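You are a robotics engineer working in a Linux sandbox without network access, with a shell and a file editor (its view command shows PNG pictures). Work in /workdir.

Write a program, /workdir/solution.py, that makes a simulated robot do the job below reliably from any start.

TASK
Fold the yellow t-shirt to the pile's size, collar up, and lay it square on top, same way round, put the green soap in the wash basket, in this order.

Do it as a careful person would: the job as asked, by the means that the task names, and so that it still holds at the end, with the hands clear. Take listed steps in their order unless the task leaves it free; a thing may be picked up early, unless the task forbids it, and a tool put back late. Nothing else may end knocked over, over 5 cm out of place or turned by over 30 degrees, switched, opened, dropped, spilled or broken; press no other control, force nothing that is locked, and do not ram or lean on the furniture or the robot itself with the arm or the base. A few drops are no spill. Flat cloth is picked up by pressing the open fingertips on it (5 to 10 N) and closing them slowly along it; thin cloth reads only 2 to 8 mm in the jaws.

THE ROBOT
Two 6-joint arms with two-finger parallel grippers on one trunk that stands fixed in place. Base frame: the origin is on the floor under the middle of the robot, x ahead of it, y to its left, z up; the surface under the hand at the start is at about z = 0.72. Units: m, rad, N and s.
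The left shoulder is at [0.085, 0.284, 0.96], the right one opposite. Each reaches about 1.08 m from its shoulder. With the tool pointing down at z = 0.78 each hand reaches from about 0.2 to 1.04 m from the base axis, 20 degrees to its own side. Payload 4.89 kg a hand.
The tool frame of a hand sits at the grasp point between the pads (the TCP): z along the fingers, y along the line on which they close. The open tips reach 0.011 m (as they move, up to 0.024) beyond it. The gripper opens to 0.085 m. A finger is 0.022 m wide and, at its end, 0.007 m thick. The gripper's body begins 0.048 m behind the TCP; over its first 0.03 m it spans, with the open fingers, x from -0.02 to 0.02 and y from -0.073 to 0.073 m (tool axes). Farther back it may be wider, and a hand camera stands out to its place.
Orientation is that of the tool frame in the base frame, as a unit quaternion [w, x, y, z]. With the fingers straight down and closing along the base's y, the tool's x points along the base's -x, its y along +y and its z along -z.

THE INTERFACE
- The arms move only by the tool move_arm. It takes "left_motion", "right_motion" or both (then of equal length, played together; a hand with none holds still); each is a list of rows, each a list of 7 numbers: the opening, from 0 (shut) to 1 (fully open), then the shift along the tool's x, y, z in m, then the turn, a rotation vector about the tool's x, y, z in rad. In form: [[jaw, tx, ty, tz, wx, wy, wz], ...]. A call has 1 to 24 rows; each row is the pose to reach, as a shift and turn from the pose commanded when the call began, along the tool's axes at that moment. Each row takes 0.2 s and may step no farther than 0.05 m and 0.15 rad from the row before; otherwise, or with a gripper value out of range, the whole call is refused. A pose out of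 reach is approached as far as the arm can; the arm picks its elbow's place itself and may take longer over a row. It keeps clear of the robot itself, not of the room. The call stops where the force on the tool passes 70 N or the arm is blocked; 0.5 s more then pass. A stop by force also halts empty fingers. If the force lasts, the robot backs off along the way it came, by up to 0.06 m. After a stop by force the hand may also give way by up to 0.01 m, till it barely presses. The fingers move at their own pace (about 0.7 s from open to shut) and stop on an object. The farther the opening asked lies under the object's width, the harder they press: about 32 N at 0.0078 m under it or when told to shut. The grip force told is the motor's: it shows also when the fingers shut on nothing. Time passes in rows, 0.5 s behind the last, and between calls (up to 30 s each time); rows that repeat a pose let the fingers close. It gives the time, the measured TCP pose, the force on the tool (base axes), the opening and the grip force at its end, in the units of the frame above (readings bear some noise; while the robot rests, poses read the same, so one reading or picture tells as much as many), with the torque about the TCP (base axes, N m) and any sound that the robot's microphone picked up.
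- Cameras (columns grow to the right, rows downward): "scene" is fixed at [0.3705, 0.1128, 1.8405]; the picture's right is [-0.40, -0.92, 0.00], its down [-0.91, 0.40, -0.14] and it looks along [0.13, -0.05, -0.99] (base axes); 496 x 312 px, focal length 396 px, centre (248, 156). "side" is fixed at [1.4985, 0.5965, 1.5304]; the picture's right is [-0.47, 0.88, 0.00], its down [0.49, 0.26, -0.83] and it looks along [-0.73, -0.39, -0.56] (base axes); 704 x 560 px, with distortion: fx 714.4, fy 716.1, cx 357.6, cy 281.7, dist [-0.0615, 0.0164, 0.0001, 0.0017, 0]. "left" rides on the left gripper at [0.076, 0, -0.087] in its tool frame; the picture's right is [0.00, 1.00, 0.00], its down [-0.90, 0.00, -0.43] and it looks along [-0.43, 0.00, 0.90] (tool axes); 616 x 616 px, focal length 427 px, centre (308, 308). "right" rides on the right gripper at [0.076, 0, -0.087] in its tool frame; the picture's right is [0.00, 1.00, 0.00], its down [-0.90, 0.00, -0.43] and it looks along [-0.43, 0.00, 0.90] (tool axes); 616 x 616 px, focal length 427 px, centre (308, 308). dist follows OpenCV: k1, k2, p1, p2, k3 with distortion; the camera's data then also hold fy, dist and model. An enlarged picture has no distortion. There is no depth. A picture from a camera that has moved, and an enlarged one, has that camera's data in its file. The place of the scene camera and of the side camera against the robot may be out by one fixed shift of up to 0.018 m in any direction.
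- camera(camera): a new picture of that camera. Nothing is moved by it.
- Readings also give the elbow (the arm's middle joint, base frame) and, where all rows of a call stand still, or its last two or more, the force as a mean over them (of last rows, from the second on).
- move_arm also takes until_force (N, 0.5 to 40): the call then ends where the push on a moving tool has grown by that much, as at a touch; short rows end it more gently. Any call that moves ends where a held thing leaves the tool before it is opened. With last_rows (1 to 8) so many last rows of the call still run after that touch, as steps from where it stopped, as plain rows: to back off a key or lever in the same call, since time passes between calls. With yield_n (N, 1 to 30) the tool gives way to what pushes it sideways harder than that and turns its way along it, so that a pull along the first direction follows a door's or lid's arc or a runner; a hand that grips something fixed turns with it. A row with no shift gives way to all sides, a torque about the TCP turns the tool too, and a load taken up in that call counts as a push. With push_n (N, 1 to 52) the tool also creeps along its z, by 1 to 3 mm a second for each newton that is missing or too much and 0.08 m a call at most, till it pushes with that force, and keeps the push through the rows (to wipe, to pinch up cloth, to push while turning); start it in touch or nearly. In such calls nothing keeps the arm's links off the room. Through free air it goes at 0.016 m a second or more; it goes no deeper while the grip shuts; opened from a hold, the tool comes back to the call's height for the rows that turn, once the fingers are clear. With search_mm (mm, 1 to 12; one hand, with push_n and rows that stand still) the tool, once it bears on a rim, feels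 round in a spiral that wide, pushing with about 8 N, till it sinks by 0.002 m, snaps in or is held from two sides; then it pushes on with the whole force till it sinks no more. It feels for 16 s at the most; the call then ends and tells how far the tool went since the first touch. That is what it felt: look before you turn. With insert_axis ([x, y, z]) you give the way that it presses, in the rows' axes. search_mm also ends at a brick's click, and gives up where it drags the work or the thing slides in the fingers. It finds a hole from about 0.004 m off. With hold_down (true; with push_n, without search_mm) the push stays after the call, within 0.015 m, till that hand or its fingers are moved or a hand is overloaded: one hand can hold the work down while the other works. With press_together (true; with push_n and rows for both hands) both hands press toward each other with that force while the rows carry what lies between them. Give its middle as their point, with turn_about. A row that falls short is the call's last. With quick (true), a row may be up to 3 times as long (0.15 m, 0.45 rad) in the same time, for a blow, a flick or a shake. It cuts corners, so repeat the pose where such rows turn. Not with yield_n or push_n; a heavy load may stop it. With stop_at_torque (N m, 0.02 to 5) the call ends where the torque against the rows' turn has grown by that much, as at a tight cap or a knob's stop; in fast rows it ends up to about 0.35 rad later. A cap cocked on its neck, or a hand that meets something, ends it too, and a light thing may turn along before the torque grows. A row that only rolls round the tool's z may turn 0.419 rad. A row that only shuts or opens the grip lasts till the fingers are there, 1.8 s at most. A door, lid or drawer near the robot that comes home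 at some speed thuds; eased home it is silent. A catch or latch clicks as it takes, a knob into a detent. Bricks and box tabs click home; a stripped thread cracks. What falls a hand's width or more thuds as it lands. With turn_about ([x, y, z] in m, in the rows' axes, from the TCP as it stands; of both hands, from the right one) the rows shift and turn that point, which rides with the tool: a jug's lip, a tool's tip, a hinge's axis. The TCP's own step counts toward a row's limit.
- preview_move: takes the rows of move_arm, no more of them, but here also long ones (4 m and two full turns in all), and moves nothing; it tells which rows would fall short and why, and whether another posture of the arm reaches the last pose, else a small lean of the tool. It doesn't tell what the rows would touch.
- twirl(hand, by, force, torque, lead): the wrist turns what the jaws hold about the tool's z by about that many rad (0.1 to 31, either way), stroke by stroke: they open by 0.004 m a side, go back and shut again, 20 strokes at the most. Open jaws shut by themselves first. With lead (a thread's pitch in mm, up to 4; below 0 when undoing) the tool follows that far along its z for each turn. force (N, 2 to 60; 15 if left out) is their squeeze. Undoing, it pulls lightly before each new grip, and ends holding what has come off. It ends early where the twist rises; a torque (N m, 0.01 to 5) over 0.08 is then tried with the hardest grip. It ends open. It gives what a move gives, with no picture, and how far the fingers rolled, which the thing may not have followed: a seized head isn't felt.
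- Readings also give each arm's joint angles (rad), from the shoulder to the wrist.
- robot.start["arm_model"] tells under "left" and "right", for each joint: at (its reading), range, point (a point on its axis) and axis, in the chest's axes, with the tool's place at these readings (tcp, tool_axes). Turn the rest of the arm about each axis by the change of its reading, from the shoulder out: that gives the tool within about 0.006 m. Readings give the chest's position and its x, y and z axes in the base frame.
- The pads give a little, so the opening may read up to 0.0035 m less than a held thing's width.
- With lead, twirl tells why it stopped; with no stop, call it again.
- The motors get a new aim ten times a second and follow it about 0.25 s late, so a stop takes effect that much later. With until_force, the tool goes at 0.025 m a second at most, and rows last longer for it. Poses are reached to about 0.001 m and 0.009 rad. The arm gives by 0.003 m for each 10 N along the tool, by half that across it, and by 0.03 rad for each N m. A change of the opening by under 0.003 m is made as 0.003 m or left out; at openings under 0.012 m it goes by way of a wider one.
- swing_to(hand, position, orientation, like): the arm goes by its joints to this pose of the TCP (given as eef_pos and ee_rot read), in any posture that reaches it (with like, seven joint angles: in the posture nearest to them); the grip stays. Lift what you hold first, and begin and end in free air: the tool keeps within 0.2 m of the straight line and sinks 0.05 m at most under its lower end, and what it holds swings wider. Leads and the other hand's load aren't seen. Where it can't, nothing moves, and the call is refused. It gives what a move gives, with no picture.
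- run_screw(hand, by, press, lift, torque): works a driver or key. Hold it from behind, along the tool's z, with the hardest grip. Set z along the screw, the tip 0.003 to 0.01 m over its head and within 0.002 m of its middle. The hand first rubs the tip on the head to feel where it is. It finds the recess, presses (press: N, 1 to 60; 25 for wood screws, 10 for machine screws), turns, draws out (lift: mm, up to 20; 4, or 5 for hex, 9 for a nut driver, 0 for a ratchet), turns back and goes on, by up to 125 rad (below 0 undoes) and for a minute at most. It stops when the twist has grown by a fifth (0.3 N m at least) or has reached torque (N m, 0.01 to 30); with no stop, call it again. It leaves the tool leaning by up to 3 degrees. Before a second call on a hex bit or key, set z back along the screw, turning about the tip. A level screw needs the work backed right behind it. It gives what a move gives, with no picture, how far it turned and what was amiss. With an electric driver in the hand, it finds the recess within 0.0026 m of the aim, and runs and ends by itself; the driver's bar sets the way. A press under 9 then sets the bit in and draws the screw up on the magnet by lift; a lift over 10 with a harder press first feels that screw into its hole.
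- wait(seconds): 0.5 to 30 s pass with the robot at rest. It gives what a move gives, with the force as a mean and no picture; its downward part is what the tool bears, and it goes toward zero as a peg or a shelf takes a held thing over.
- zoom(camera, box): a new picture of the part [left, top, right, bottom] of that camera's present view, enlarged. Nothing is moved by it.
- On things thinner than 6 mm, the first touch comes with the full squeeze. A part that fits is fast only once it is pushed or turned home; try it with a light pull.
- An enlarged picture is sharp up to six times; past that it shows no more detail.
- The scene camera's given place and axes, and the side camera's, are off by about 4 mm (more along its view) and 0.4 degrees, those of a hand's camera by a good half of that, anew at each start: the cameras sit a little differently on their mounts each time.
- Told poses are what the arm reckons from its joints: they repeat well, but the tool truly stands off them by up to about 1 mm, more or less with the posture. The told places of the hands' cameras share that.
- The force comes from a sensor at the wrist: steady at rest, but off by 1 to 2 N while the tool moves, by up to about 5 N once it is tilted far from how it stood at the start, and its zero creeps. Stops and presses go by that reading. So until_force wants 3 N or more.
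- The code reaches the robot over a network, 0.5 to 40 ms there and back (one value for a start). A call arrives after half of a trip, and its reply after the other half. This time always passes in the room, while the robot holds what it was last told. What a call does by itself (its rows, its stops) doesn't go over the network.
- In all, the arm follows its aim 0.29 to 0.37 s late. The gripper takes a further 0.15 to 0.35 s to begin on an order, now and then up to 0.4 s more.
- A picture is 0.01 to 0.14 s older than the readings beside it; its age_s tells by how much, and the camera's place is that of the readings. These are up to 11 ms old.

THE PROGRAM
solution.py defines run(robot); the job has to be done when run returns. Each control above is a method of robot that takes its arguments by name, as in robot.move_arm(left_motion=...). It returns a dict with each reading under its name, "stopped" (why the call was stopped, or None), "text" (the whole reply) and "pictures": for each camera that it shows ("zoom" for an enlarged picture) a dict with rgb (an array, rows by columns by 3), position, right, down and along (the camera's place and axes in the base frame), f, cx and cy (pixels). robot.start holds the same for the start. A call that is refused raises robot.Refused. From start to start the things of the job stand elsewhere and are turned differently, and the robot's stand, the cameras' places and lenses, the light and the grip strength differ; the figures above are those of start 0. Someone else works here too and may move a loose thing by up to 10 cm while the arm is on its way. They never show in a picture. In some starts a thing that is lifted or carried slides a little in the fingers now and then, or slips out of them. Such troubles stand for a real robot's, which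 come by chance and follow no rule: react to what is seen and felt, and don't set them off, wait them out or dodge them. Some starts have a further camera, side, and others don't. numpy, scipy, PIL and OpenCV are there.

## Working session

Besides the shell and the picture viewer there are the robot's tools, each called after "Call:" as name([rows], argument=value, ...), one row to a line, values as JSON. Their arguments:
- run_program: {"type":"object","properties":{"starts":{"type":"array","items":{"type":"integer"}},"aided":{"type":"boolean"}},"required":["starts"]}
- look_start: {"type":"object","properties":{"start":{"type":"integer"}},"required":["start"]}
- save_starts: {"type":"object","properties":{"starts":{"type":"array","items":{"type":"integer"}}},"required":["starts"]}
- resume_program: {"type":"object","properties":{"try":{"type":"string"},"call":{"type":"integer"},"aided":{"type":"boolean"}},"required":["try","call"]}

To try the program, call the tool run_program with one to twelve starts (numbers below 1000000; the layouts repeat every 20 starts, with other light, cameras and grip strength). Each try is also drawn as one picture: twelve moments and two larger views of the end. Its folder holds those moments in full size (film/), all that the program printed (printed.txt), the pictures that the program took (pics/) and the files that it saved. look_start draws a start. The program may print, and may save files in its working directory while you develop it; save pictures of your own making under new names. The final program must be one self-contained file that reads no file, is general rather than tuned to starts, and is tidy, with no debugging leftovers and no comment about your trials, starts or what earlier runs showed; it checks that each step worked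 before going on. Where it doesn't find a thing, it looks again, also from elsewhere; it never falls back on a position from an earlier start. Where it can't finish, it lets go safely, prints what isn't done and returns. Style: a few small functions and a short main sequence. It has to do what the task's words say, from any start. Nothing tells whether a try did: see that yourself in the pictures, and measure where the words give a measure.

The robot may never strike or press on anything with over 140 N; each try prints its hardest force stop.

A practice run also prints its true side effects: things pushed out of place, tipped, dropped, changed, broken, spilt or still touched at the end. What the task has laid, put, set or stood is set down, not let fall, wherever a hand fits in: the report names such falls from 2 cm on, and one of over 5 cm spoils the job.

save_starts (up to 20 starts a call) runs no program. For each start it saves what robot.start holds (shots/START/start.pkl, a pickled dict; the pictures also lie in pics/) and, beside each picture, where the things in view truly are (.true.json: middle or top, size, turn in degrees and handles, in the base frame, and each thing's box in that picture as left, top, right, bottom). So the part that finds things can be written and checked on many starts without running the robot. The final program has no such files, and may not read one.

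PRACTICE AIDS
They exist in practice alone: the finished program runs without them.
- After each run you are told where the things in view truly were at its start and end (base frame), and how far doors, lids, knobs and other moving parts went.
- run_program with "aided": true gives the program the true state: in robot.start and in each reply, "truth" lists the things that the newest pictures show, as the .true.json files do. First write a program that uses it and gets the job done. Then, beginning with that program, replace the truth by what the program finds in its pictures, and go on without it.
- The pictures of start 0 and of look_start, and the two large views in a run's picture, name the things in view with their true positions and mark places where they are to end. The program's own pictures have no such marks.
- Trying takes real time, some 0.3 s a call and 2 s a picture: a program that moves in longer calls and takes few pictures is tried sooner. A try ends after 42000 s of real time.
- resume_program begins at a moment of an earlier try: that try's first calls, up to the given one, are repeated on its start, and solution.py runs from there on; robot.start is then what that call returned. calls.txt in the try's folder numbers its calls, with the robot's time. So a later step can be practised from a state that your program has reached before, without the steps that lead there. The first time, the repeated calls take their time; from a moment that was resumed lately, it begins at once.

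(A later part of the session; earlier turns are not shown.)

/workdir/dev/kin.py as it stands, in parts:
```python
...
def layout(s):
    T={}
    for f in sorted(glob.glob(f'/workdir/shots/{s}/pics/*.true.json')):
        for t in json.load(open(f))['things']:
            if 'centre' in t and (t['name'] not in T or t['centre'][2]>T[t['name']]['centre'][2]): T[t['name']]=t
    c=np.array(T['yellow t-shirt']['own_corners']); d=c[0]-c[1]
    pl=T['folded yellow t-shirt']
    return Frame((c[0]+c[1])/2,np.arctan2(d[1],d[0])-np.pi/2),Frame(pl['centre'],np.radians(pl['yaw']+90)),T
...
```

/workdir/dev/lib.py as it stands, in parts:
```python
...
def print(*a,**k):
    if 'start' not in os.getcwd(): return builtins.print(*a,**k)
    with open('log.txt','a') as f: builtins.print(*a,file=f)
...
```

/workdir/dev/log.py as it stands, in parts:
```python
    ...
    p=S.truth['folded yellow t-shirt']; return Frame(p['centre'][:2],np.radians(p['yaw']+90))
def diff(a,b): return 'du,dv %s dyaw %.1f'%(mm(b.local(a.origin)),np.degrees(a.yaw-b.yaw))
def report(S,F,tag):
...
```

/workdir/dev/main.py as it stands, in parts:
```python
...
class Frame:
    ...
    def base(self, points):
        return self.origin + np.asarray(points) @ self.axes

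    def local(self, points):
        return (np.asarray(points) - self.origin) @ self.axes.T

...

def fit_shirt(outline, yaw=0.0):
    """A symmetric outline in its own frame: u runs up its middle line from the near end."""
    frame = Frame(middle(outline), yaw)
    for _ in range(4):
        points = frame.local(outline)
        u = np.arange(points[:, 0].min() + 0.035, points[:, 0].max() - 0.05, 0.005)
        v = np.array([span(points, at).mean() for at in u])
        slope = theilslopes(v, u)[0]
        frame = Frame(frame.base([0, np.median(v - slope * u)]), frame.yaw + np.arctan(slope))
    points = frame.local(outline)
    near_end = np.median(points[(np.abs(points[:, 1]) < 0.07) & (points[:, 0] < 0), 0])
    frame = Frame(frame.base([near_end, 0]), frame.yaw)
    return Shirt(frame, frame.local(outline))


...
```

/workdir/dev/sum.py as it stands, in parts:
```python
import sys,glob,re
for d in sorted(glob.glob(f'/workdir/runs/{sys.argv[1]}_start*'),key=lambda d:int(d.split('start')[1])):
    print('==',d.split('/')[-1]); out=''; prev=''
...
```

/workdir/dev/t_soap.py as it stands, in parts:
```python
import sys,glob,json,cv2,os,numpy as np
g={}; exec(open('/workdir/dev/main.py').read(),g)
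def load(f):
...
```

Call:
run_program(starts=[5012,5013,5014,5015,5016,5017,5018,5019,5020,5021,5027,5029])

```text
start 5012: the program ran to its end; ended at 188 s after 121 calls; force stops 0; side effects: none; picture: runs/012_start5012/film.png
truly, at the start (base frame, m): yellow t-shirt middle [0.551, 0.03, 0.722], its own corners (two of the hem, then the upper outer ends) [[0.32, 0.197, 0.722], [0.32, -0.136, 0.722], [0.666, -0.222, 0.723], [0.666, 0.282, 0.723]], the middle of its top edge [0.754, 0.03, 0.722], 100% lying open; green soap middle [0.86, -0.274, 0.738], turned -164.0 degrees; wash basket top [0.64, 0.43, 0.726], turned -90.0 degrees; wash basket middle [0.64, 0.43, 0.75], turned -90.0 degrees; folded yellow t-shirt middle [0.501, -0.367, 0.751], turned -65.0 degrees; folded yellow t-shirt middle [0.514, -0.371, 0.73], turned -67.0 degrees
truly, at the end (base frame, m): yellow t-shirt middle [0.489, -0.369, 0.776], its own corners (two of the hem, then the upper outer ends) [[0.559, -0.271, 0.77], [0.588, -0.363, 0.767], [0.512, -0.31, 0.781], [0.527, -0.346, 0.766]], the middle of its top edge [0.59, -0.328, 0.763], 28% lying open; green soap middle [0.642, 0.427, 0.744], turned -166.0 degrees; wash basket top [0.64, 0.43, 0.726], turned -90.0 degrees; folded yellow t-shirt middle [0.501, -0.367, 0.751], turned -65.0 degrees; folded yellow t-shirt middle [0.514, -0.371, 0.73], turned -67.0 degrees; wash basket middle [0.64, 0.43, 0.75], turned -90.0 degrees

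start 5013: the program ran to its end; ended at 221 s after 149 calls; force stops 0; side effects: none; picture: runs/012_start5013/film.png
truly, at the start (base frame, m): yellow t-shirt middle [0.601, -0.07, 0.722], its own corners (two of the hem, then the upper outer ends) [[0.37, 0.097, 0.722], [0.37, -0.236, 0.722], [0.716, -0.322, 0.723], [0.716, 0.182, 0.723]], the middle of its top edge [0.804, -0.07, 0.722], 100% lying open; green soap middle [0.733, -0.42, 0.738], turned 163.0 degrees; wash basket top [0.69, 0.33, 0.726], turned -90.0 degrees; wash basket middle [0.69, 0.33, 0.75], turned -90.0 degrees; folded yellow t-shirt middle [0.505, -0.437, 0.751], turned -89.0 degrees; folded yellow t-shirt middle [0.516, -0.444, 0.73], turned -92.0 degrees
truly, at the end (base frame, m): yellow t-shirt middle [0.492, -0.438, 0.777], its own corners (two of the hem, then the upper outer ends) [[0.597, -0.381, 0.772], [0.58, -0.465, 0.766], [0.54, -0.392, 0.786], [0.523, -0.435, 0.773]], the middle of its top edge [0.602, -0.442, 0.763], 27% lying open; green soap middle [0.688, 0.33, 0.744], turned 164.0 degrees; wash basket top [0.69, 0.33, 0.726], turned -90.0 degrees; folded yellow t-shirt middle [0.505, -0.437, 0.751], turned -89.0 degrees; folded yellow t-shirt middle [0.516, -0.444, 0.73], turned -92.0 degrees; wash basket middle [0.69, 0.33, 0.75], turned -90.0 degrees

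start 5014: the program ran to its end; ended at 180 s after 109 calls; force stops 0; side effects: none; picture: runs/012_start5014/film.png
truly, at the start (base frame, m): yellow t-shirt middle [0.501, 0.08, 0.722], its own corners (two of the hem, then the upper outer ends) [[0.27, 0.247, 0.722], [0.27, -0.086, 0.722], [0.616, -0.172, 0.723], [0.616, 0.332, 0.723]], the middle of its top edge [0.704, 0.08, 0.722], 100% lying open; green soap middle [0.739, -0.18, 0.738], turned 24.0 degrees; wash basket top [0.59, 0.48, 0.726], turned -90.0 degrees; wash basket middle [0.59, 0.48, 0.75], turned -90.0 degrees; folded yellow t-shirt middle [0.513, -0.348, 0.751], turned -80.0 degrees; folded yellow t-shirt middle [0.526, -0.347, 0.73], turned -83.0 degrees
truly, at the end (base frame, m): yellow t-shirt middle [0.497, -0.349, 0.775], its own corners (two of the hem, then the upper outer ends) [[0.58, -0.292, 0.765], [0.591, -0.363, 0.772], [0.536, -0.293, 0.785], [0.551, -0.343, 0.767]], the middle of its top edge [0.609, -0.334, 0.763], 28% lying open; green soap middle [0.587, 0.481, 0.744], turned 23.0 degrees; wash basket top [0.59, 0.48, 0.726], turned -90.0 degrees; folded yellow t-shirt middle [0.513, -0.348, 0.751], turned -80.0 degrees; wash basket middle [0.59, 0.48, 0.75], turned -90.0 degrees; folded yellow t-shirt middle [0.526, -0.347, 0.73], turned -83.0 degrees

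start 5015: the program ran to its end; ended at 197 s after 122 calls; force stops 0; side effects: none; picture: runs/012_start5015/film.png
truly, at the start (base frame, m): yellow t-shirt middle [0.476, -0.017, 0.722], its own corners (two of the hem, then the upper outer ends) [[0.25, 0.157, 0.722], [0.239, -0.176, 0.722], [0.582, -0.273, 0.723], [0.598, 0.231, 0.723]], the middle of its top edge [0.679, -0.024, 0.722], 100% lying open; green soap middle [0.741, -0.354, 0.738], turned 94.0 degrees; wash basket top [0.54, 0.38, 0.726], turned -90.0 degrees; wash basket middle [0.54, 0.38, 0.75], turned -90.0 degrees; folded yellow t-shirt middle [0.461, -0.415, 0.751], turned -82.0 degrees; folded yellow t-shirt middle [0.474, -0.415, 0.73], turned -84.0 degrees
truly, at the end (base frame, m): yellow t-shirt middle [0.446, -0.422, 0.775], its own corners (two of the hem, then the upper outer ends) [[0.532, -0.354, 0.771], [0.548, -0.434, 0.769], [0.486, -0.362, 0.785], [0.494, -0.414, 0.768]], the middle of its top edge [0.561, -0.412, 0.763], 27% lying open; green soap middle [0.54, 0.38, 0.744], turned 93.0 degrees; wash basket top [0.54, 0.38, 0.726], turned -90.0 degrees; folded yellow t-shirt middle [0.461, -0.415, 0.751], turned -82.0 degrees; folded yellow t-shirt middle [0.474, -0.415, 0.73], turned -84.0 degrees; wash basket middle [0.54, 0.38, 0.75], turned -90.0 degrees

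start 5016: the program ran to its end; ended at 182 s after 106 calls; force stops 0; side effects: none; picture: runs/012_start5016/film.png
truly, at the start (base frame, m): yellow t-shirt middle [0.612, -0.011, 0.722], its own corners (two of the hem, then the upper outer ends) [[0.382, 0.158, 0.722], [0.379, -0.175, 0.722], [0.724, -0.265, 0.723], [0.729, 0.24, 0.723]], the middle of its top edge [0.815, -0.013, 0.722], 100% lying open; green soap middle [0.705, -0.328, 0.738], turned -149.0 degrees; wash basket top [0.69, 0.38, 0.726], turned -90.0 degrees; folded yellow t-shirt middle [0.497, -0.415, 0.751], turned -87.0 degrees; folded yellow t-shirt middle [0.509, -0.421, 0.73], turned -90.0 degrees; wash basket middle [0.69, 0.38, 0.75], turned -90.0 degrees
truly, at the end (base frame, m): yellow t-shirt middle [0.485, -0.419, 0.776], its own corners (two of the hem, then the upper outer ends) [[0.585, -0.343, 0.772], [0.592, -0.46, 0.769], [0.535, -0.371, 0.781], [0.524, -0.411, 0.766]], the middle of its top edge [0.596, -0.427, 0.768], 27% lying open; green soap middle [0.691, 0.382, 0.744], turned -150.0 degrees; wash basket top [0.69, 0.38, 0.726], turned -90.0 degrees; folded yellow t-shirt middle [0.497, -0.415, 0.751], turned -87.0 degrees; folded yellow t-shirt middle [0.509, -0.421, 0.73], turned -90.0 degrees; wash basket middle [0.69, 0.38, 0.75], turned -90.0 degrees

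start 5017: the program ran to its end; ended at 185 s after 114 calls; force stops 0; side effects: none; picture: runs/012_start5017/film.png
truly, at the start (base frame, m): yellow t-shirt middle [0.503, -0.061, 0.722], its own corners (two of the hem, then the upper outer ends) [[0.278, 0.114, 0.722], [0.266, -0.219, 0.722], [0.608, -0.318, 0.723], [0.627, 0.187, 0.723]], the middle of its top edge [0.706, -0.069, 0.722], 100% lying open; green soap middle [0.805, -0.446, 0.738], turned -138.0 degrees; wash basket top [0.59, 0.33, 0.726], turned -90.0 degrees; wash basket middle [0.59, 0.33, 0.75], turned -90.0 degrees; folded yellow t-shirt middle [0.484, -0.501, 0.751], turned -68.0 degrees; folded yellow t-shirt middle [0.497, -0.503, 0.73], turned -71.0 degrees
truly, at the end (base frame, m): yellow t-shirt middle [0.469, -0.51, 0.776], its own corners (two of the hem, then the upper outer ends) [[0.542, -0.453, 0.772], [0.556, -0.5, 0.77], [0.499, -0.443, 0.783], [0.498, -0.49, 0.775]], the middle of its top edge [0.575, -0.465, 0.763], 28% lying open; green soap middle [0.584, 0.333, 0.744], turned -138.0 degrees; wash basket top [0.59, 0.33, 0.726], turned -90.0 degrees; folded yellow t-shirt middle [0.484, -0.501, 0.751], turned -68.0 degrees; folded yellow t-shirt middle [0.497, -0.503, 0.73], turned -71.0 degrees; wash basket middle [0.59, 0.33, 0.75], turned -90.0 degrees

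start 5018: the program ran to its end; ended at 184 s after 98 calls; force stops 0; side effects: none; picture: runs/012_start5018/film.png
truly, at the start (base frame, m): yellow t-shirt middle [0.551, 0.03, 0.722], its own corners (two of the hem, then the upper outer ends) [[0.32, 0.197, 0.722], [0.32, -0.136, 0.722], [0.666, -0.222, 0.723], [0.666, 0.282, 0.723]], the middle of its top edge [0.754, 0.03, 0.722], 100% lying open; green soap middle [0.754, -0.318, 0.738], turned -105.0 degrees; wash basket top [0.64, 0.43, 0.726], turned -90.0 degrees; folded yellow t-shirt middle [0.448, -0.385, 0.751], turned -85.0 degrees; folded yellow t-shirt middle [0.461, -0.389, 0.73], turned -88.0 degrees; wash basket middle [0.64, 0.43, 0.75], turned -90.0 degrees
truly, at the end (base frame, m): yellow t-shirt middle [0.436, -0.382, 0.774], its own corners (two of the hem, then the upper outer ends) [[0.523, -0.315, 0.763], [0.528, -0.418, 0.767], [0.489, -0.329, 0.775], [0.47, -0.383, 0.766]], the middle of its top edge [0.551, -0.364, 0.763], 28% lying open; green soap middle [0.635, 0.431, 0.744], turned -106.0 degrees; wash basket top [0.64, 0.43, 0.726], turned -90.0 degrees; folded yellow t-shirt middle [0.448, -0.385, 0.751], turned -85.0 degrees; folded yellow t-shirt middle [0.461, -0.389, 0.73], turned -88.0 degrees; wash basket middle [0.64, 0.43, 0.75], turned -90.0 degrees

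start 5019: the program ran to its end; ended at 177 s after 109 calls; force stops 0; side effects: none; picture: runs/012_start5019/film.png
truly, at the start (base frame, m): yellow t-shirt middle [0.614, -0.067, 0.722], its own corners (two of the hem, then the upper outer ends) [[0.38, 0.096, 0.722], [0.385, -0.237, 0.722], [0.732, -0.318, 0.723], [0.725, 0.187, 0.723]], the middle of its top edge [0.817, -0.064, 0.722], 100% lying open; green soap middle [0.726, -0.402, 0.738], turned 127.0 degrees; wash basket top [0.69, 0.33, 0.726], turned -90.0 degrees; wash basket middle [0.69, 0.33, 0.75], turned -90.0 degrees; folded yellow t-shirt middle [0.498, -0.437, 0.751], turned -91.0 degrees; folded yellow t-shirt middle [0.509, -0.447, 0.73], turned -94.0 degrees
truly, at the end (base frame, m): yellow t-shirt middle [0.484, -0.431, 0.775], its own corners (two of the hem, then the upper outer ends) [[0.59, -0.418, 0.771], [0.584, -0.464, 0.772], [0.529, -0.375, 0.776], [0.525, -0.474, 0.772]], the middle of its top edge [0.593, -0.426, 0.773], 26% lying open; green soap middle [0.689, 0.33, 0.744], turned 127.0 degrees; wash basket top [0.69, 0.33, 0.726], turned -90.0 degrees; folded yellow t-shirt middle [0.498, -0.437, 0.751], turned -91.0 degrees; folded yellow t-shirt middle [0.509, -0.447, 0.73], turned -94.0 degrees; wash basket middle [0.69, 0.33, 0.75], turned -90.0 degrees

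start 5020: the program ran to its end; ended at 192 s after 124 calls; force stops 0; side effects: none; picture: runs/012_start5020/film.png
truly, at the start (base frame, m): yellow t-shirt middle [0.53, 0.043, 0.722], its own corners (two of the hem, then the upper outer ends) [[0.302, 0.213, 0.722], [0.296, -0.119, 0.722], [0.64, -0.211, 0.723], [0.649, 0.293, 0.723]], the middle of its top edge [0.733, 0.039, 0.722], 100% lying open; green soap middle [0.661, -0.288, 0.738], turned -152.0 degrees; wash basket top [0.59, 0.43, 0.726], turned -90.0 degrees; wash basket middle [0.59, 0.43, 0.75], turned -90.0 degrees; folded yellow t-shirt middle [0.391, -0.33, 0.751], turned -75.0 degrees; folded yellow t-shirt middle [0.405, -0.329, 0.73], turned -78.0 degrees
truly, at the end (base frame, m): yellow t-shirt middle [0.372, -0.331, 0.775], its own corners (two of the hem, then the upper outer ends) [[0.457, -0.259, 0.764], [0.469, -0.343, 0.769], [0.401, -0.264, 0.778], [0.425, -0.35, 0.772]], the middle of its top edge [0.48, -0.302, 0.763], 27% lying open; green soap middle [0.589, 0.43, 0.744], turned -154.0 degrees; wash basket top [0.59, 0.43, 0.726], turned -90.0 degrees; wash basket middle [0.59, 0.43, 0.75], turned -90.0 degrees; folded yellow t-shirt middle [0.391, -0.33, 0.751], turned -75.0 degrees; folded yellow t-shirt middle [0.405, -0.329, 0.73], turned -78.0 degrees

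start 5021: the program ran to its end; ended at 175 s after 112 calls; force stops 0; side effects: none; picture: runs/012_start5021/film.png
truly, at the start (base frame, m): yellow t-shirt middle [0.501, -0.02, 0.722], its own corners (two of the hem, then the upper outer ends) [[0.27, 0.147, 0.722], [0.27, -0.186, 0.722], [0.616, -0.272, 0.723], [0.616, 0.232, 0.723]], the middle of its top edge [0.704, -0.02, 0.722], 100% lying open; green soap middle [0.651, -0.326, 0.738], turned -21.0 degrees; wash basket top [0.59, 0.38, 0.726], turned -90.0 degrees; wash basket middle [0.59, 0.38, 0.75], turned -90.0 degrees; folded yellow t-shirt middle [0.396, -0.424, 0.751], turned -99.0 degrees; folded yellow t-shirt middle [0.404, -0.438, 0.73], turned -102.0 degrees
truly, at the end (base frame, m): yellow t-shirt middle [0.379, -0.422, 0.775], its own corners (two of the hem, then the upper outer ends) [[0.483, -0.388, 0.77], [0.464, -0.474, 0.772], [0.442, -0.382, 0.782], [0.424, -0.448, 0.767]], the middle of its top edge [0.489, -0.442, 0.763], 28% lying open; green soap middle [0.589, 0.382, 0.744], turned -21.0 degrees; wash basket top [0.59, 0.38, 0.726], turned -90.0 degrees; folded yellow t-shirt middle [0.395, -0.424, 0.751], turned -99.0 degrees; wash basket middle [0.59, 0.38, 0.75], turned -90.0 degrees; folded yellow t-shirt middle [0.404, -0.438, 0.73], turned -102.0 degrees

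start 5027: the program ran to its end; ended at 175 s after 115 calls; force stops 0; side effects: none; picture: runs/012_start5027/film.png
truly, at the start (base frame, m): yellow t-shirt middle [0.451, -0.07, 0.722], its own corners (two of the hem, then the upper outer ends) [[0.22, 0.097, 0.722], [0.22, -0.236, 0.722], [0.566, -0.322, 0.723], [0.566, 0.182, 0.723]], the middle of its top edge [0.654, -0.07, 0.722], 100% lying open; green soap middle [0.708, -0.349, 0.738], turned 144.0 degrees; wash basket top [0.54, 0.33, 0.726], turned -90.0 degrees; wash basket middle [0.54, 0.33, 0.75], turned -90.0 degrees; folded yellow t-shirt middle [0.331, -0.493, 0.751], turned -80.0 degrees; folded yellow t-shirt middle [0.344, -0.493, 0.73], turned -83.0 degrees
truly, at the end (base frame, m): yellow t-shirt middle [0.312, -0.501, 0.775], its own corners (two of the hem, then the upper outer ends) [[0.403, -0.441, 0.77], [0.412, -0.514, 0.768], [0.346, -0.444, 0.784], [0.355, -0.485, 0.773]], the middle of its top edge [0.423, -0.49, 0.763], 27% lying open; green soap middle [0.54, 0.331, 0.744], turned 144.0 degrees; wash basket top [0.54, 0.33, 0.726], turned -90.0 degrees; wash basket middle [0.54, 0.33, 0.75], turned -90.0 degrees; folded yellow t-shirt middle [0.331, -0.493, 0.751], turned -80.0 degrees; folded yellow t-shirt middle [0.344, -0.493, 0.73], turned -83.0 degrees

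start 5029: the program ran to its end; ended at 194 s after 124 calls; force stops 0; side effects: none; picture: runs/012_start5029/film.png
truly, at the start (base frame, m): yellow t-shirt middle [0.608, 0.038, 0.722], its own corners (two of the hem, then the upper outer ends) [[0.377, 0.206, 0.722], [0.376, -0.127, 0.722], [0.722, -0.215, 0.723], [0.724, 0.29, 0.723]], the middle of its top edge [0.811, 0.037, 0.722], 100% lying open; green soap middle [0.887, -0.322, 0.738], turned 24.0 degrees; wash basket top [0.69, 0.43, 0.726], turned -90.0 degrees; folded yellow t-shirt middle [0.533, -0.344, 0.751], turned -82.0 degrees; folded yellow t-shirt middle [0.546, -0.346, 0.73], turned -85.0 degrees; wash basket middle [0.69, 0.43, 0.75], turned -90.0 degrees
truly, at the end (base frame, m): yellow t-shirt middle [0.516, -0.344, 0.773], its own corners (two of the hem, then the upper outer ends) [[0.625, -0.28, 0.772], [0.627, -0.363, 0.775], [0.557, -0.289, 0.775], [0.556, -0.392, 0.771]], the middle of its top edge [0.622, -0.329, 0.774], 27% lying open; green soap middle [0.693, 0.429, 0.744], turned 23.0 degrees; wash basket top [0.69, 0.43, 0.726], turned -90.0 degrees; folded yellow t-shirt middle [0.533, -0.344, 0.751], turned -82.0 degrees; folded yellow t-shirt middle [0.546, -0.346, 0.73], turned -85.0 degrees; wash basket middle [0.69, 0.43, 0.75], turned -90.0 degrees
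```

```bash
cd /workdir; cat runs/012_*/printed.txt; ls runs/012_start5012 runs/012_start5012/film runs/012_start5012/pics; cat runs/012_start5012/pics/$(ls runs/012_start5012/pics | grep json | head -8 | tail -1)| head -50; cat dev/mo.py
```

```text
runs/012_start5012:
calls.txt
film
film.png
pics
printed.txt
solution.py

runs/012_start5012/film:
00_0s.png
01_17s.png
02_41s.png
03_53s.png
04_67s.png
05_80s.png
06_99s.png
07_111s.png
08_125s.png
09_141s.png
10_172s.png
11_188s.png

runs/012_start5012/pics:
000_left.json
000_left.png
000_right.json
000_right.png
000_scene.json
000_scene.png
000_side.json
000_side.png
003_right.json
003_right.png
010_right.json
010_right.png
014_left.json
014_left.png
030_left.json
030_left.png
046_left.json
046_left.png
049_right.json
049_right.png
073_right.json
073_right.png
076_left.json
076_left.png
079_right.json
079_right.png
083_right.json
083_right.png
087_right.json
087_right.png
092_left.json
092_left.png
096_right.json
096_right.png
101_right.json
101_right.png
105_right.json
105_right.png
116_left.json
116_left.png
119_left.json
119_left.png
123_left.json
123_left.png
127_left.json
127_left.png
141_left.json
141_left.png
144_left.json
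144_left.png
{"position": [0.3425, 0.0266, 1.2758], "right": [0.0062, 1.0, 0.0025], "down": [0.8635, -0.0066, 0.5043], "along": [0.5043, -0.0009, -0.8635], "f": 427.4, "cx": 308.0, "cy": 308.0, "age_s": 0.02}import sys,glob,cv2,numpy as np,os
# usage: mo.py ncol width  run:idx,idx ...   (idx = position among the program's pictures, 000_* left out)
nc=int(sys.argv[1]); w=int(sys.argv[2]); h=int(w*0.8); ims=[]
for a in sys.argv[3:]:
    run,idx=a.split(':'); fs=[f for f in sorted(glob.glob(f'/workdir/runs/{run}/pics/*.png')) if not os.path.basename(f).startswith('000')]
    for i in idx.split(','):
        try: f=fs[int(i)] if i.lstrip('-').isdigit() else f'/workdir/runs/{run}/{i}'
        except IndexError: f=None
        im=np.zeros((h,w,3),np.uint8)
        if f and os.path.exists(f):
            r=cv2.imread(f)
            if r.shape[:2]==(616,616): r=r[:493]
            k=min(w/r.shape[1],h/r.shape[0]); r=cv2.resize(r,None,fx=k,fy=k,interpolation=cv2.INTER_AREA); im[:r.shape[0],:r.shape[1]]=r[:h,:w]
            cv2.putText(im,run.split('start')[1]+':'+os.path.basename(f)[:-4],(3,14),0,0.5,(0,0,255),1)
        ims.append(im)
while len(ims)%nc: ims.append(np.zeros((h,w,3),np.uint8))
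cv2.imwrite('/workdir/dev/v.png',np.vstack([np.hstack(ims[i:i+nc]) for i in range(0,len(ims),nc)]))
```

View /workdir/runs/012_start5013/film.png

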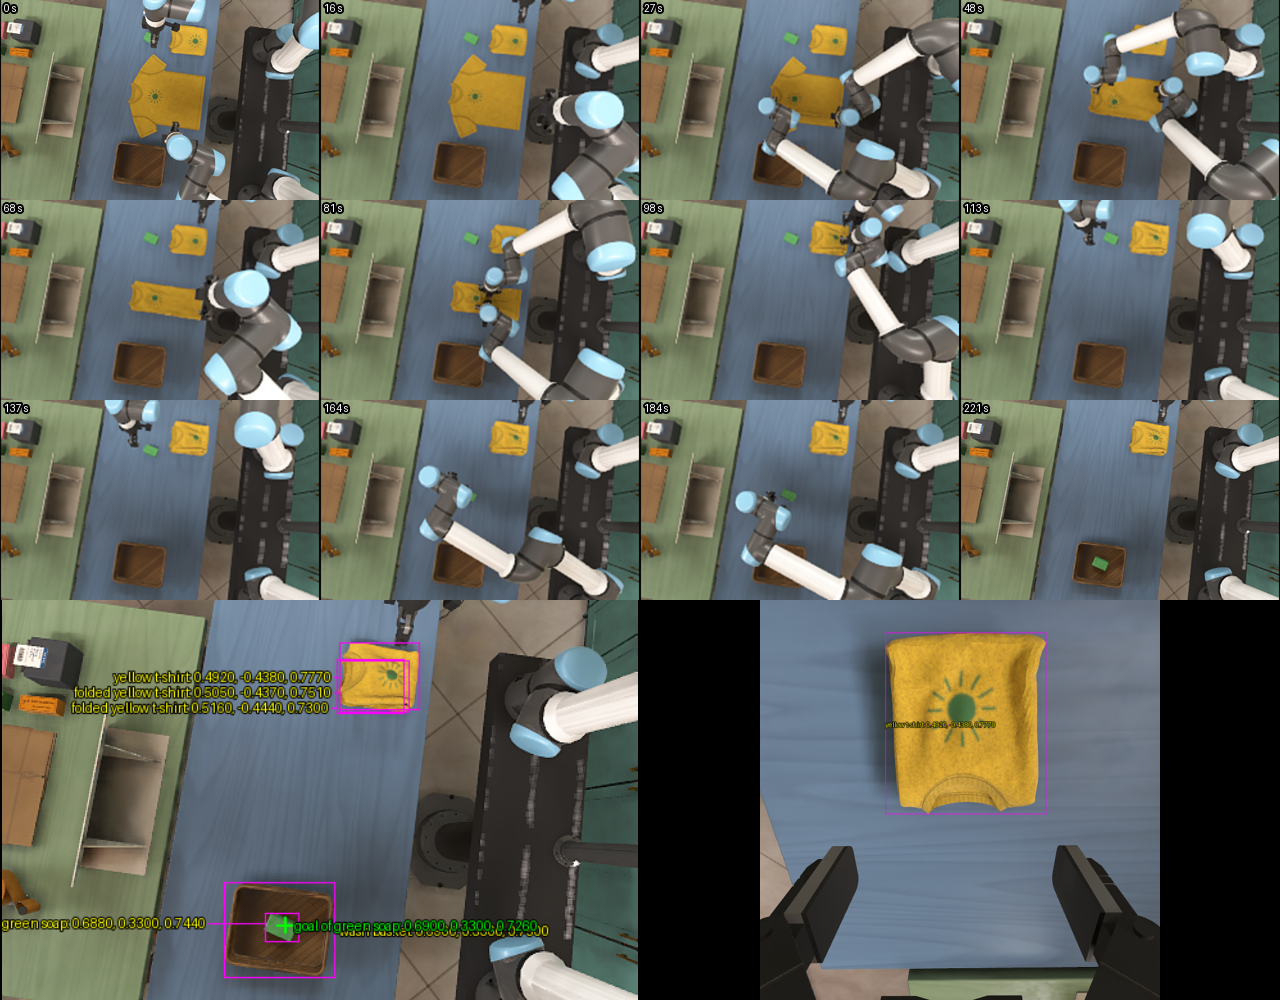

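```bash
cd /workdir; cat > dev/meas.py <<'EOF'
# usage: meas.py PREFIX : rectified picture of the stack in the true pile frame, with its edges
import sys,glob,cv2,json,pickle,numpy as np,os
sys.path.insert(0,'/workdir/dev'); import kin
g={}; exec(open('/workdir/dev/main.py').read(),g)
def load(f):
    p=json.load(open(f[:-3]+'json')); p['rgb']=cv2.imread(f)[:,:,::-1].copy(); return p
ims=[]; K=1400; W=420
for d in sorted(glob.glob(f'/workdir/runs/{sys.argv[1]}_start*'),key=lambda d:int(d.split('start')[1])):
    n=int(d.split('start')[1]); F,G,T=kin.layout(n%20); t=T['folded yellow t-shirt']; P=g['Frame'](t['centre'][:2],np.radians(t['yaw']+90))
    fs=[f for f in sorted(glob.glob(d+'/pics/*.png')) if not os.path.basename(f).startswith('000')]; num=[int(os.path.basename(f)[:3]) for f in fs]
    # the stack picture: the first right picture after a long gap that follows a right picture of the pile
    k=next(i for i in range(4,len(fs)) if 'right' in fs[i] and 'right' in fs[i-1] and num[i]-num[i-1]>14)
    out=[]
    for f,h in((fs[k-1],0.03),(fs[k],0.055)):
        p=load(f); o=min(g['patches'](p,'yellow',h,(0.028,0.12)),key=lambda x:np.linalg.norm(g['middle'](x[0])-P.origin))[0]; out.append(P.local(o))
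    a,b=out; box=g['fit_shirt'](b,0.0); fb=g['fit_box'](b)
    mm=lambda x:np.round(np.array(x)*1000).astype(int).tolist()
    print(n,'pile seen u',mm([a[:,0].min(),a[:,0].max()]),'v',mm([a[:,1].min(),a[:,1].max()]),'| stack u',mm([b[:,0].min(),b[:,0].max()]),'v',mm([b[:,1].min(),b[:,1].max()]),'size',mm([fb.length,fb.width]),'yaw %.1f'%np.degrees(box.frame.yaw),
      'spans',[mm(g['span'](b,u)) for u in(-0.095,0,0.07)],'over',mm((np.abs(b).max(0)-[0.1145,0.0945]).max()))
    yy,xx=np.mgrid[:W,:W]; uv=np.stack([(W/2-yy)/K,(W/2-xx)/K],-1).reshape(-1,2); X=np.c_[P.base(uv),np.full(len(uv),0.72+0.055)]-p['position']
    z=X@p['along']; mx=(p['cx']+p['f']*(X@p['right'])/z-.5).reshape(W,W).astype(np.float32); my=(p['cy']+p['f']*(X@p['down'])/z-.5).reshape(W,W).astype(np.float32)
    im=cv2.remap(p['rgb'][:,:,::-1].copy(),mx,my,cv2.INTER_CUBIC)
    for m,c in((0,(255,255,255)),(0.015,(0,0,255))):
        cv2.rectangle(im,(int(W/2-K*(0.0945+m)),int(W/2-K*(0.1145+m))),(int(W/2+K*(0.0945+m)),int(W/2+K*(0.1145+m))),c,1)
    cv2.putText(im,str(n),(3,16),0,0.6,(0,0,255),2); ims.append(im)
while len(ims)%4: ims.append(np.zeros((W,W,3),np.uint8))
cv2.imwrite('/workdir/dev/v.png',np.vstack([np.hstack(ims[i:i+4]) for i in range(0,len(ims),4)]))
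EOF
python dev/meas.py 012
```

```text
5012 pile seen u [-109, 115] v [-93, 93] | stack u [-114, 114] v [-99, 98] size [226, 197] yaw -1.1 spans [[-82, 94], [-93, 96], [-99, 98]] over 4
5013 pile seen u [-111, 113] v [-97, 90] | stack u [-114, 112] v [-102, 92] size [226, 194] yaw 0.8 spans [[-94, 84], [-98, 85], [-102, 91]] over 8
5014 pile seen u [-114, 110] v [-94, 93] | stack u [-125, 107] v [-100, 104] size [231, 204] yaw 2.5 spans [[-82, 80], [-95, 96], [-99, 104]] over 11
5015 pile seen u [-112, 109] v [-93, 92] | stack u [-120, 109] v [-105, 89] size [228, 194] yaw -1.0 spans [[-90, 81], [-100, 85], [-105, 89]] over 10
5016 pile seen u [-111, 110] v [-93, 92] | stack u [-114, 111] v [-109, 95] size [224, 205] yaw -0.7 spans [[-89, 84], [-100, 88], [-109, 94]] over 15
5017 pile seen u [-114, 112] v [-94, 94] | stack u [-125, 114] v [-98, 98] size [236, 196] yaw 4.0 spans [[-97, 81], [-95, 96], [-96, 98]] over 10
5018 pile seen u [-109, 109] v [-91, 90] | stack u [-116, 120] v [-88, 104] size [232, 192] yaw 4.2 spans [[-87, 79], [-79, 95], [-87, 103]] over 9
5019 pile seen u [-113, 109] v [-90, 95] | stack u [-120, 109] v [-85, 107] size [225, 195] yaw 2.6 spans [[-78, 93], [-81, 106], [-85, 103]] over 13
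5020 pile seen u [-115, 108] v [-92, 94] | stack u [-126, 102] v [-90, 105] size [228, 194] yaw 1.2 spans [[-78, 88], [-85, 96], [-90, 105]] over 12
5021 pile seen u [-113, 110] v [-92, 94] | stack u [-122, 106] v [-100, 104] size [227, 204] yaw 1.1 spans [[-84, 87], [-95, 97], [-100, 103]] over 10
5027 pile seen u [-112, 110] v [-96, 89] | stack u [-124, 104] v [-104, 85] size [228, 189] yaw -0.6 spans [[-93, 83], [-102, 82], [-104, 84]] over 10
5029 pile seen u [-112, 108] v [-89, 94] | stack u [-122, 104] v [-92, 104] size [225, 195] yaw 0.5 spans [[-79, 86], [-88, 96], [-92, 103]] over 9
```

View /workdir/dev/v.png

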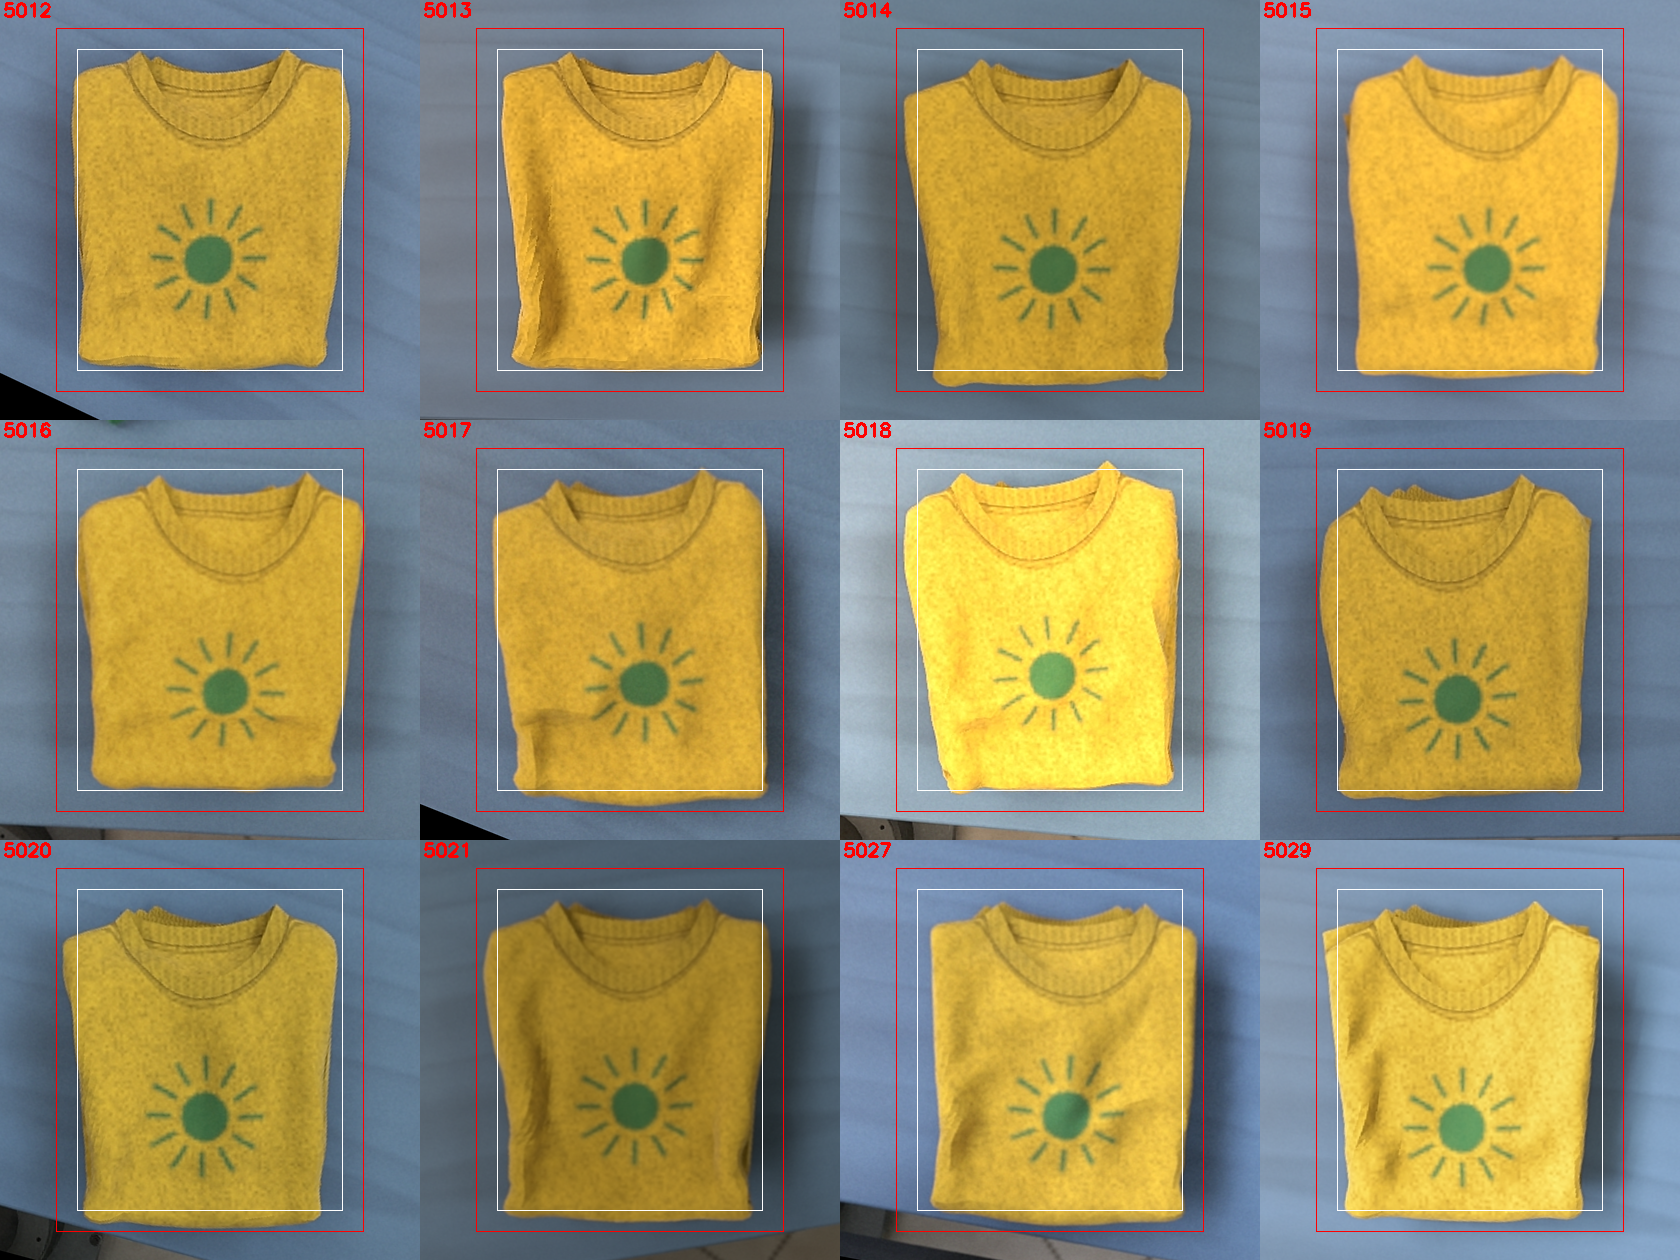

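```bash
cd /workdir; python - <<'EOF'
s=open('dev/meas.py').read()
s=s.replace("'over',mm(","'fill %.2f pile %.2f'%tuple(cv2.contourArea(x.astype(np.float32))/np.prod(cv2.minAreaRect(x.astype(np.float32))[1]) for x in(b,a)),'over',mm(")
open('dev/meas.py','w').write(s)
EOF
python dev/meas.py 012 | sed 's/pile seen.*size/size/'; ls runs/012_start5013/pics | grep png | tr '\n' ' '; grep -c wait runs/012_*/calls.txt; python dev/mo.py 6 280 012_start5013:7,8,9,10,11,12,13,14,15,16,17,18,19,20,21,22,23,24,25,26,27,28,29,30
```

```text
5012 size [226, 197] yaw -1.1 spans [[-82, 94], [-93, 96], [-99, 98]] fill 0.89 pile 0.90 over 4
5013 size [226, 194] yaw 0.8 spans [[-94, 84], [-98, 85], [-102, 91]] fill 0.89 pile 0.91 over 8
5014 size [231, 204] yaw 2.5 spans [[-82, 80], [-95, 96], [-99, 104]] fill 0.84 pile 0.90 over 11
5015 size [228, 194] yaw -1.0 spans [[-90, 81], [-100, 85], [-105, 89]] fill 0.88 pile 0.90 over 10
5016 size [224, 205] yaw -0.7 spans [[-89, 84], [-100, 88], [-109, 94]] fill 0.85 pile 0.91 over 15
5017 size [236, 196] yaw 4.0 spans [[-97, 81], [-95, 96], [-96, 98]] fill 0.88 pile 0.90 over 10
5018 size [232, 192] yaw 4.2 spans [[-87, 79], [-79, 95], [-87, 103]] fill 0.84 pile 0.92 over 9
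5019 size [225, 195] yaw 2.6 spans [[-78, 93], [-81, 106], [-85, 103]] fill 0.87 pile 0.90 over 13
5020 size [228, 194] yaw 1.2 spans [[-78, 88], [-85, 96], [-90, 105]] fill 0.87 pile 0.90 over 12
5021 size [227, 204] yaw 1.1 spans [[-84, 87], [-95, 97], [-100, 103]] fill 0.86 pile 0.91 over 10
5027 size [228, 189] yaw -0.6 spans [[-93, 83], [-102, 82], [-104, 84]] fill 0.91 pile 0.90 over 10
5029 size [225, 195] yaw 0.5 spans [[-79, 86], [-88, 96], [-92, 103]] fill 0.87 pile 0.90 over 9
000_left.png 000_right.png 000_scene.png 000_side.png 003_right.png 006_right.png 014_right.png 018_left.png 021_left.png 037_left.png 053_left.png 056_right.png 083_right.png 086_left.png 089_left.png 093_right.png 096_right.png 099_right.png 110_left.png 113_right.png 117_right.png 120_right.png 131_left.png 135_left.png 139_left.png 149_left.png 153_left.png 156_left.png 160_left.png 173_left.png 176_left.png runs/012_start5012/calls.txt:1
runs/012_start5013/calls.txt:3
runs/012_start5014/calls.txt:0
runs/012_start5015/calls.txt:1
runs/012_start5016/calls.txt:0
runs/012_start5017/calls.txt:0
runs/012_start5018/calls.txt:0
runs/012_start5019/calls.txt:1
runs/012_start5020/calls.txt:0
runs/012_start5021/calls.txt:0
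runs/012_start5027/calls.txt:0
runs/012_start5029/calls.txt:0
```

View /workdir/dev/v.png

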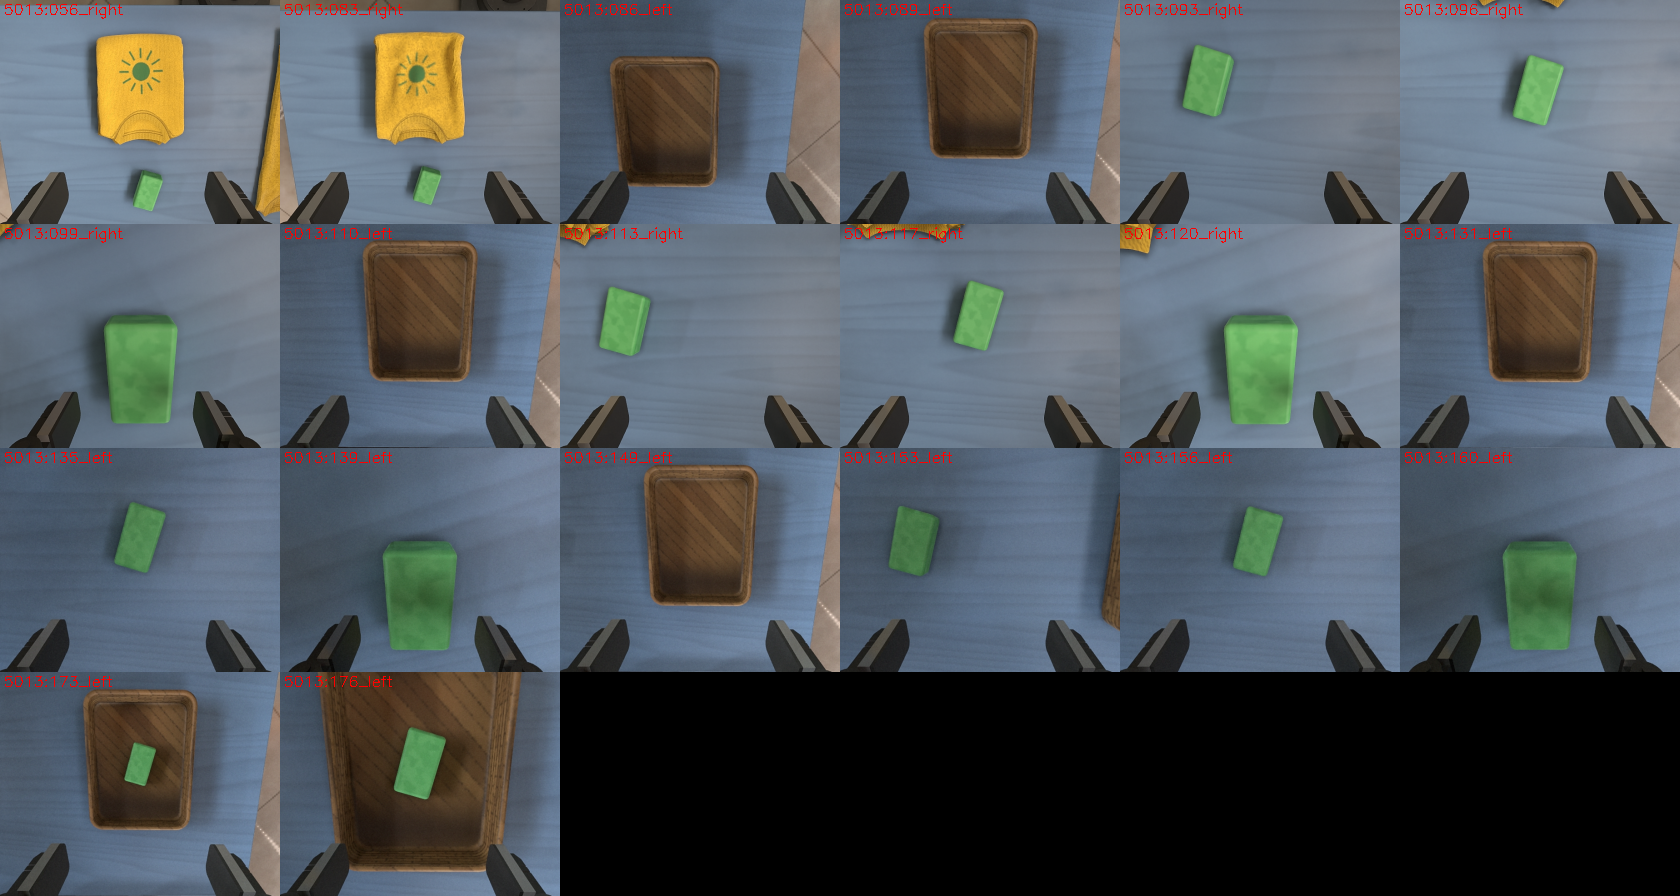

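```bash
cd /workdir; for n in 5012 5013 5015 5019 5020 5029; do echo == $n; awk '{printf "%s:%s ", $1, substr($4,1,1)} END{print ""}' runs/012_start$n/calls.txt | sed 's/[0-9]*:m/./g; s/ //g'; ls runs/012_start$n/pics | grep png | grep -v ^000 | sed 's/.png//' | tr '\n' ' '; echo; grep -B2 -A3 wait runs/012_start$n/calls.txt | tr '\n' ';'; echo; done; head -5 runs/012_start5012/calls.txt
```

```text
== 5012
1:p.3:c...7:p.9:c10:p.12:c.........22:p.24:c.........34:p.36:c37:p.39:c.41:p42:p43:p44:p..........55:p.57:c58:p.60:c61:p.63:c64:p65:p.67:c..70:c.72:p.74:c75:p76:p.78:c79:p80:p81:p.83:c..86:c...90:w..93:p.95:c96:p.98:c99:p100:p.102:c103:p..106:c........115:p.117:c118:p.120:c.
003_right 010_right 014_left 030_left 046_left 049_right 073_right 076_left 079_right 083_right 087_right 092_left 096_right 101_right 105_right 116_left 119_left 123_left 127_left 141_left 144_left 
88 137.6 s move_arm;89 141.4 s move_arm;90 142.9 s wait;91 144.8 s move_arm;92 146.0 s move_arm;93 146.0 s preview_move;
== 5013
1:p.3:c4:p.6:c...10:p.12:c13:p.15:c16:p.18:c.........28:p.30:c.........40:p.42:c43:p.45:c.47:p48:p49:p50:p51:p...55:w........64:p.66:c67:p.69:c70:p.72:c73:p.75:c76:p.78:c..81:c...85:w..88:p.90:c91:p.93:c94:p.96:c..99:c......106:p.108:c109:p.111:c112:p..115:c...119:w..122:p.124:c125:p.127:c128:p.130:c131:p..134:c........143:p.145:c146:p.148:c.
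003_right 006_right 014_right 018_left 021_left 037_left 053_left 056_right 083_right 086_left 089_left 093_right 096_right 099_right 110_left 113_right 117_right 120_right 131_left 135_left 139_left 149_left 153_left 156_left 160_left 173_left 176_left 
53 77.7 s move_arm;54 80.6 s move_arm;55 82.1 s wait;56 85.8 s move_arm;57 87.2 s move_arm;58 89.5 s move_arm;--;83 123.9 s move_arm;84 126.7 s move_arm;85 128.2 s wait;86 129.8 s move_arm;87 131.1 s move_arm;88 131.1 s preview_move;--;117 172.2 s move_arm;118 173.7 s move_arm;119 175.2 s wait;120 176.9 s move_arm;121 178.1 s move_arm;122 178.1 s preview_move;
== 5015
1:p.3:c...7:p.9:c10:p.12:c13:p.15:c.........25:p.27:c.........37:p.39:c40:p.42:c.44:p45:p46:p47:p48:p..........59:p.61:c62:p.64:c65:p.67:c68:p.70:c..73:c...77:w..80:p.82:c83:p.85:c86:p.88:c..91:c......98:p.100:c101:p.103:c104:p..107:c........116:p.118:c119:p.121:c.
003_right 010_right 014_left 017_left 033_left 049_left 052_right 077_right 080_left 083_left 087_right 090_right 101_left 104_right 108_right 111_right 122_left 126_left 130_left 144_left 147_left 
75 120.6 s move_arm;76 122.7 s move_arm;77 124.2 s wait;78 125.8 s move_arm;79 127.0 s move_arm;80 127.0 s preview_move;
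== 5019
1:p.3:c...7:p.9:c10:p.12:c13:p.15:c.........25:p.27:c.........37:p.39:c40:p.42:c.44:p45:p46:p47:p48:p...52:w........61:p.63:c64:p.66:c67:p.69:c70:p.72:c73:p.75:c..78:c......85:p.87:c88:p.90:c91:p..94:c........103:p.105:c106:p.108:c.
003_right 010_right 014_left 017_left 034_left 050_left 053_right 080_right 083_left 086_left 090_right 093_right 097_right 108_left 111_left 116_left 130_left 133_left 
50 76.8 s move_arm;51 79.3 s move_arm;52 80.8 s wait;53 84.7 s move_arm;54 86.2 s move_arm;55 88.5 s move_arm;
== 5020
1:p.3:c4:p.6:c...10:p.12:c13:p.15:c.........25:p.27:c.........37:p.39:c40:p.42:c.44:p45:p46:p47:p48:p49:p..........60:p.62:c63:p.65:c66:p.68:c69:p.71:c72:p.74:c..77:c.......85:p.87:c88:p.90:c91:p..94:c.96:p.98:c99:p.101:c102:p103:p.105:c106:p..109:c........118:p.120:c121:p.123:c.
003_right 006_right 014_right 018_left 034_left 050_left 053_right 078_right 082_left 085_left 088_right 091_right 095_right 107_left 111_left 115_left 120_left 123_left 127_left 131_left 145_left 148_left 

== 5029
1:p.3:c4:p.6:c...10:p.12:c13:p.15:c16:p.18:c.........28:p.30:c.........40:p.42:c43:p.45:c.47:p48:p49:p50:p..........61:p.63:c64:p.66:c67:p.69:c70:p.72:c73:p74:p.76:c..79:c.81:p.83:c84:p85:p.87:c88:p.90:c..93:c......100:p.102:c103:p.105:c106:p..109:c........118:p.120:c121:p.123:c.
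003_right 006_right 013_right 017_left 020_left 037_left 053_left 056_right 080_right 083_left 086_left 090_right 094_right 098_right 102_left 107_right 110_right 114_right 125_left 128_left 133_left 146_left 149_left 

1 0.1 s preview_move
2 2.7 s move_arm
3 2.7 s camera
4 4.6 s move_arm
5 9.2 s move_arm
```

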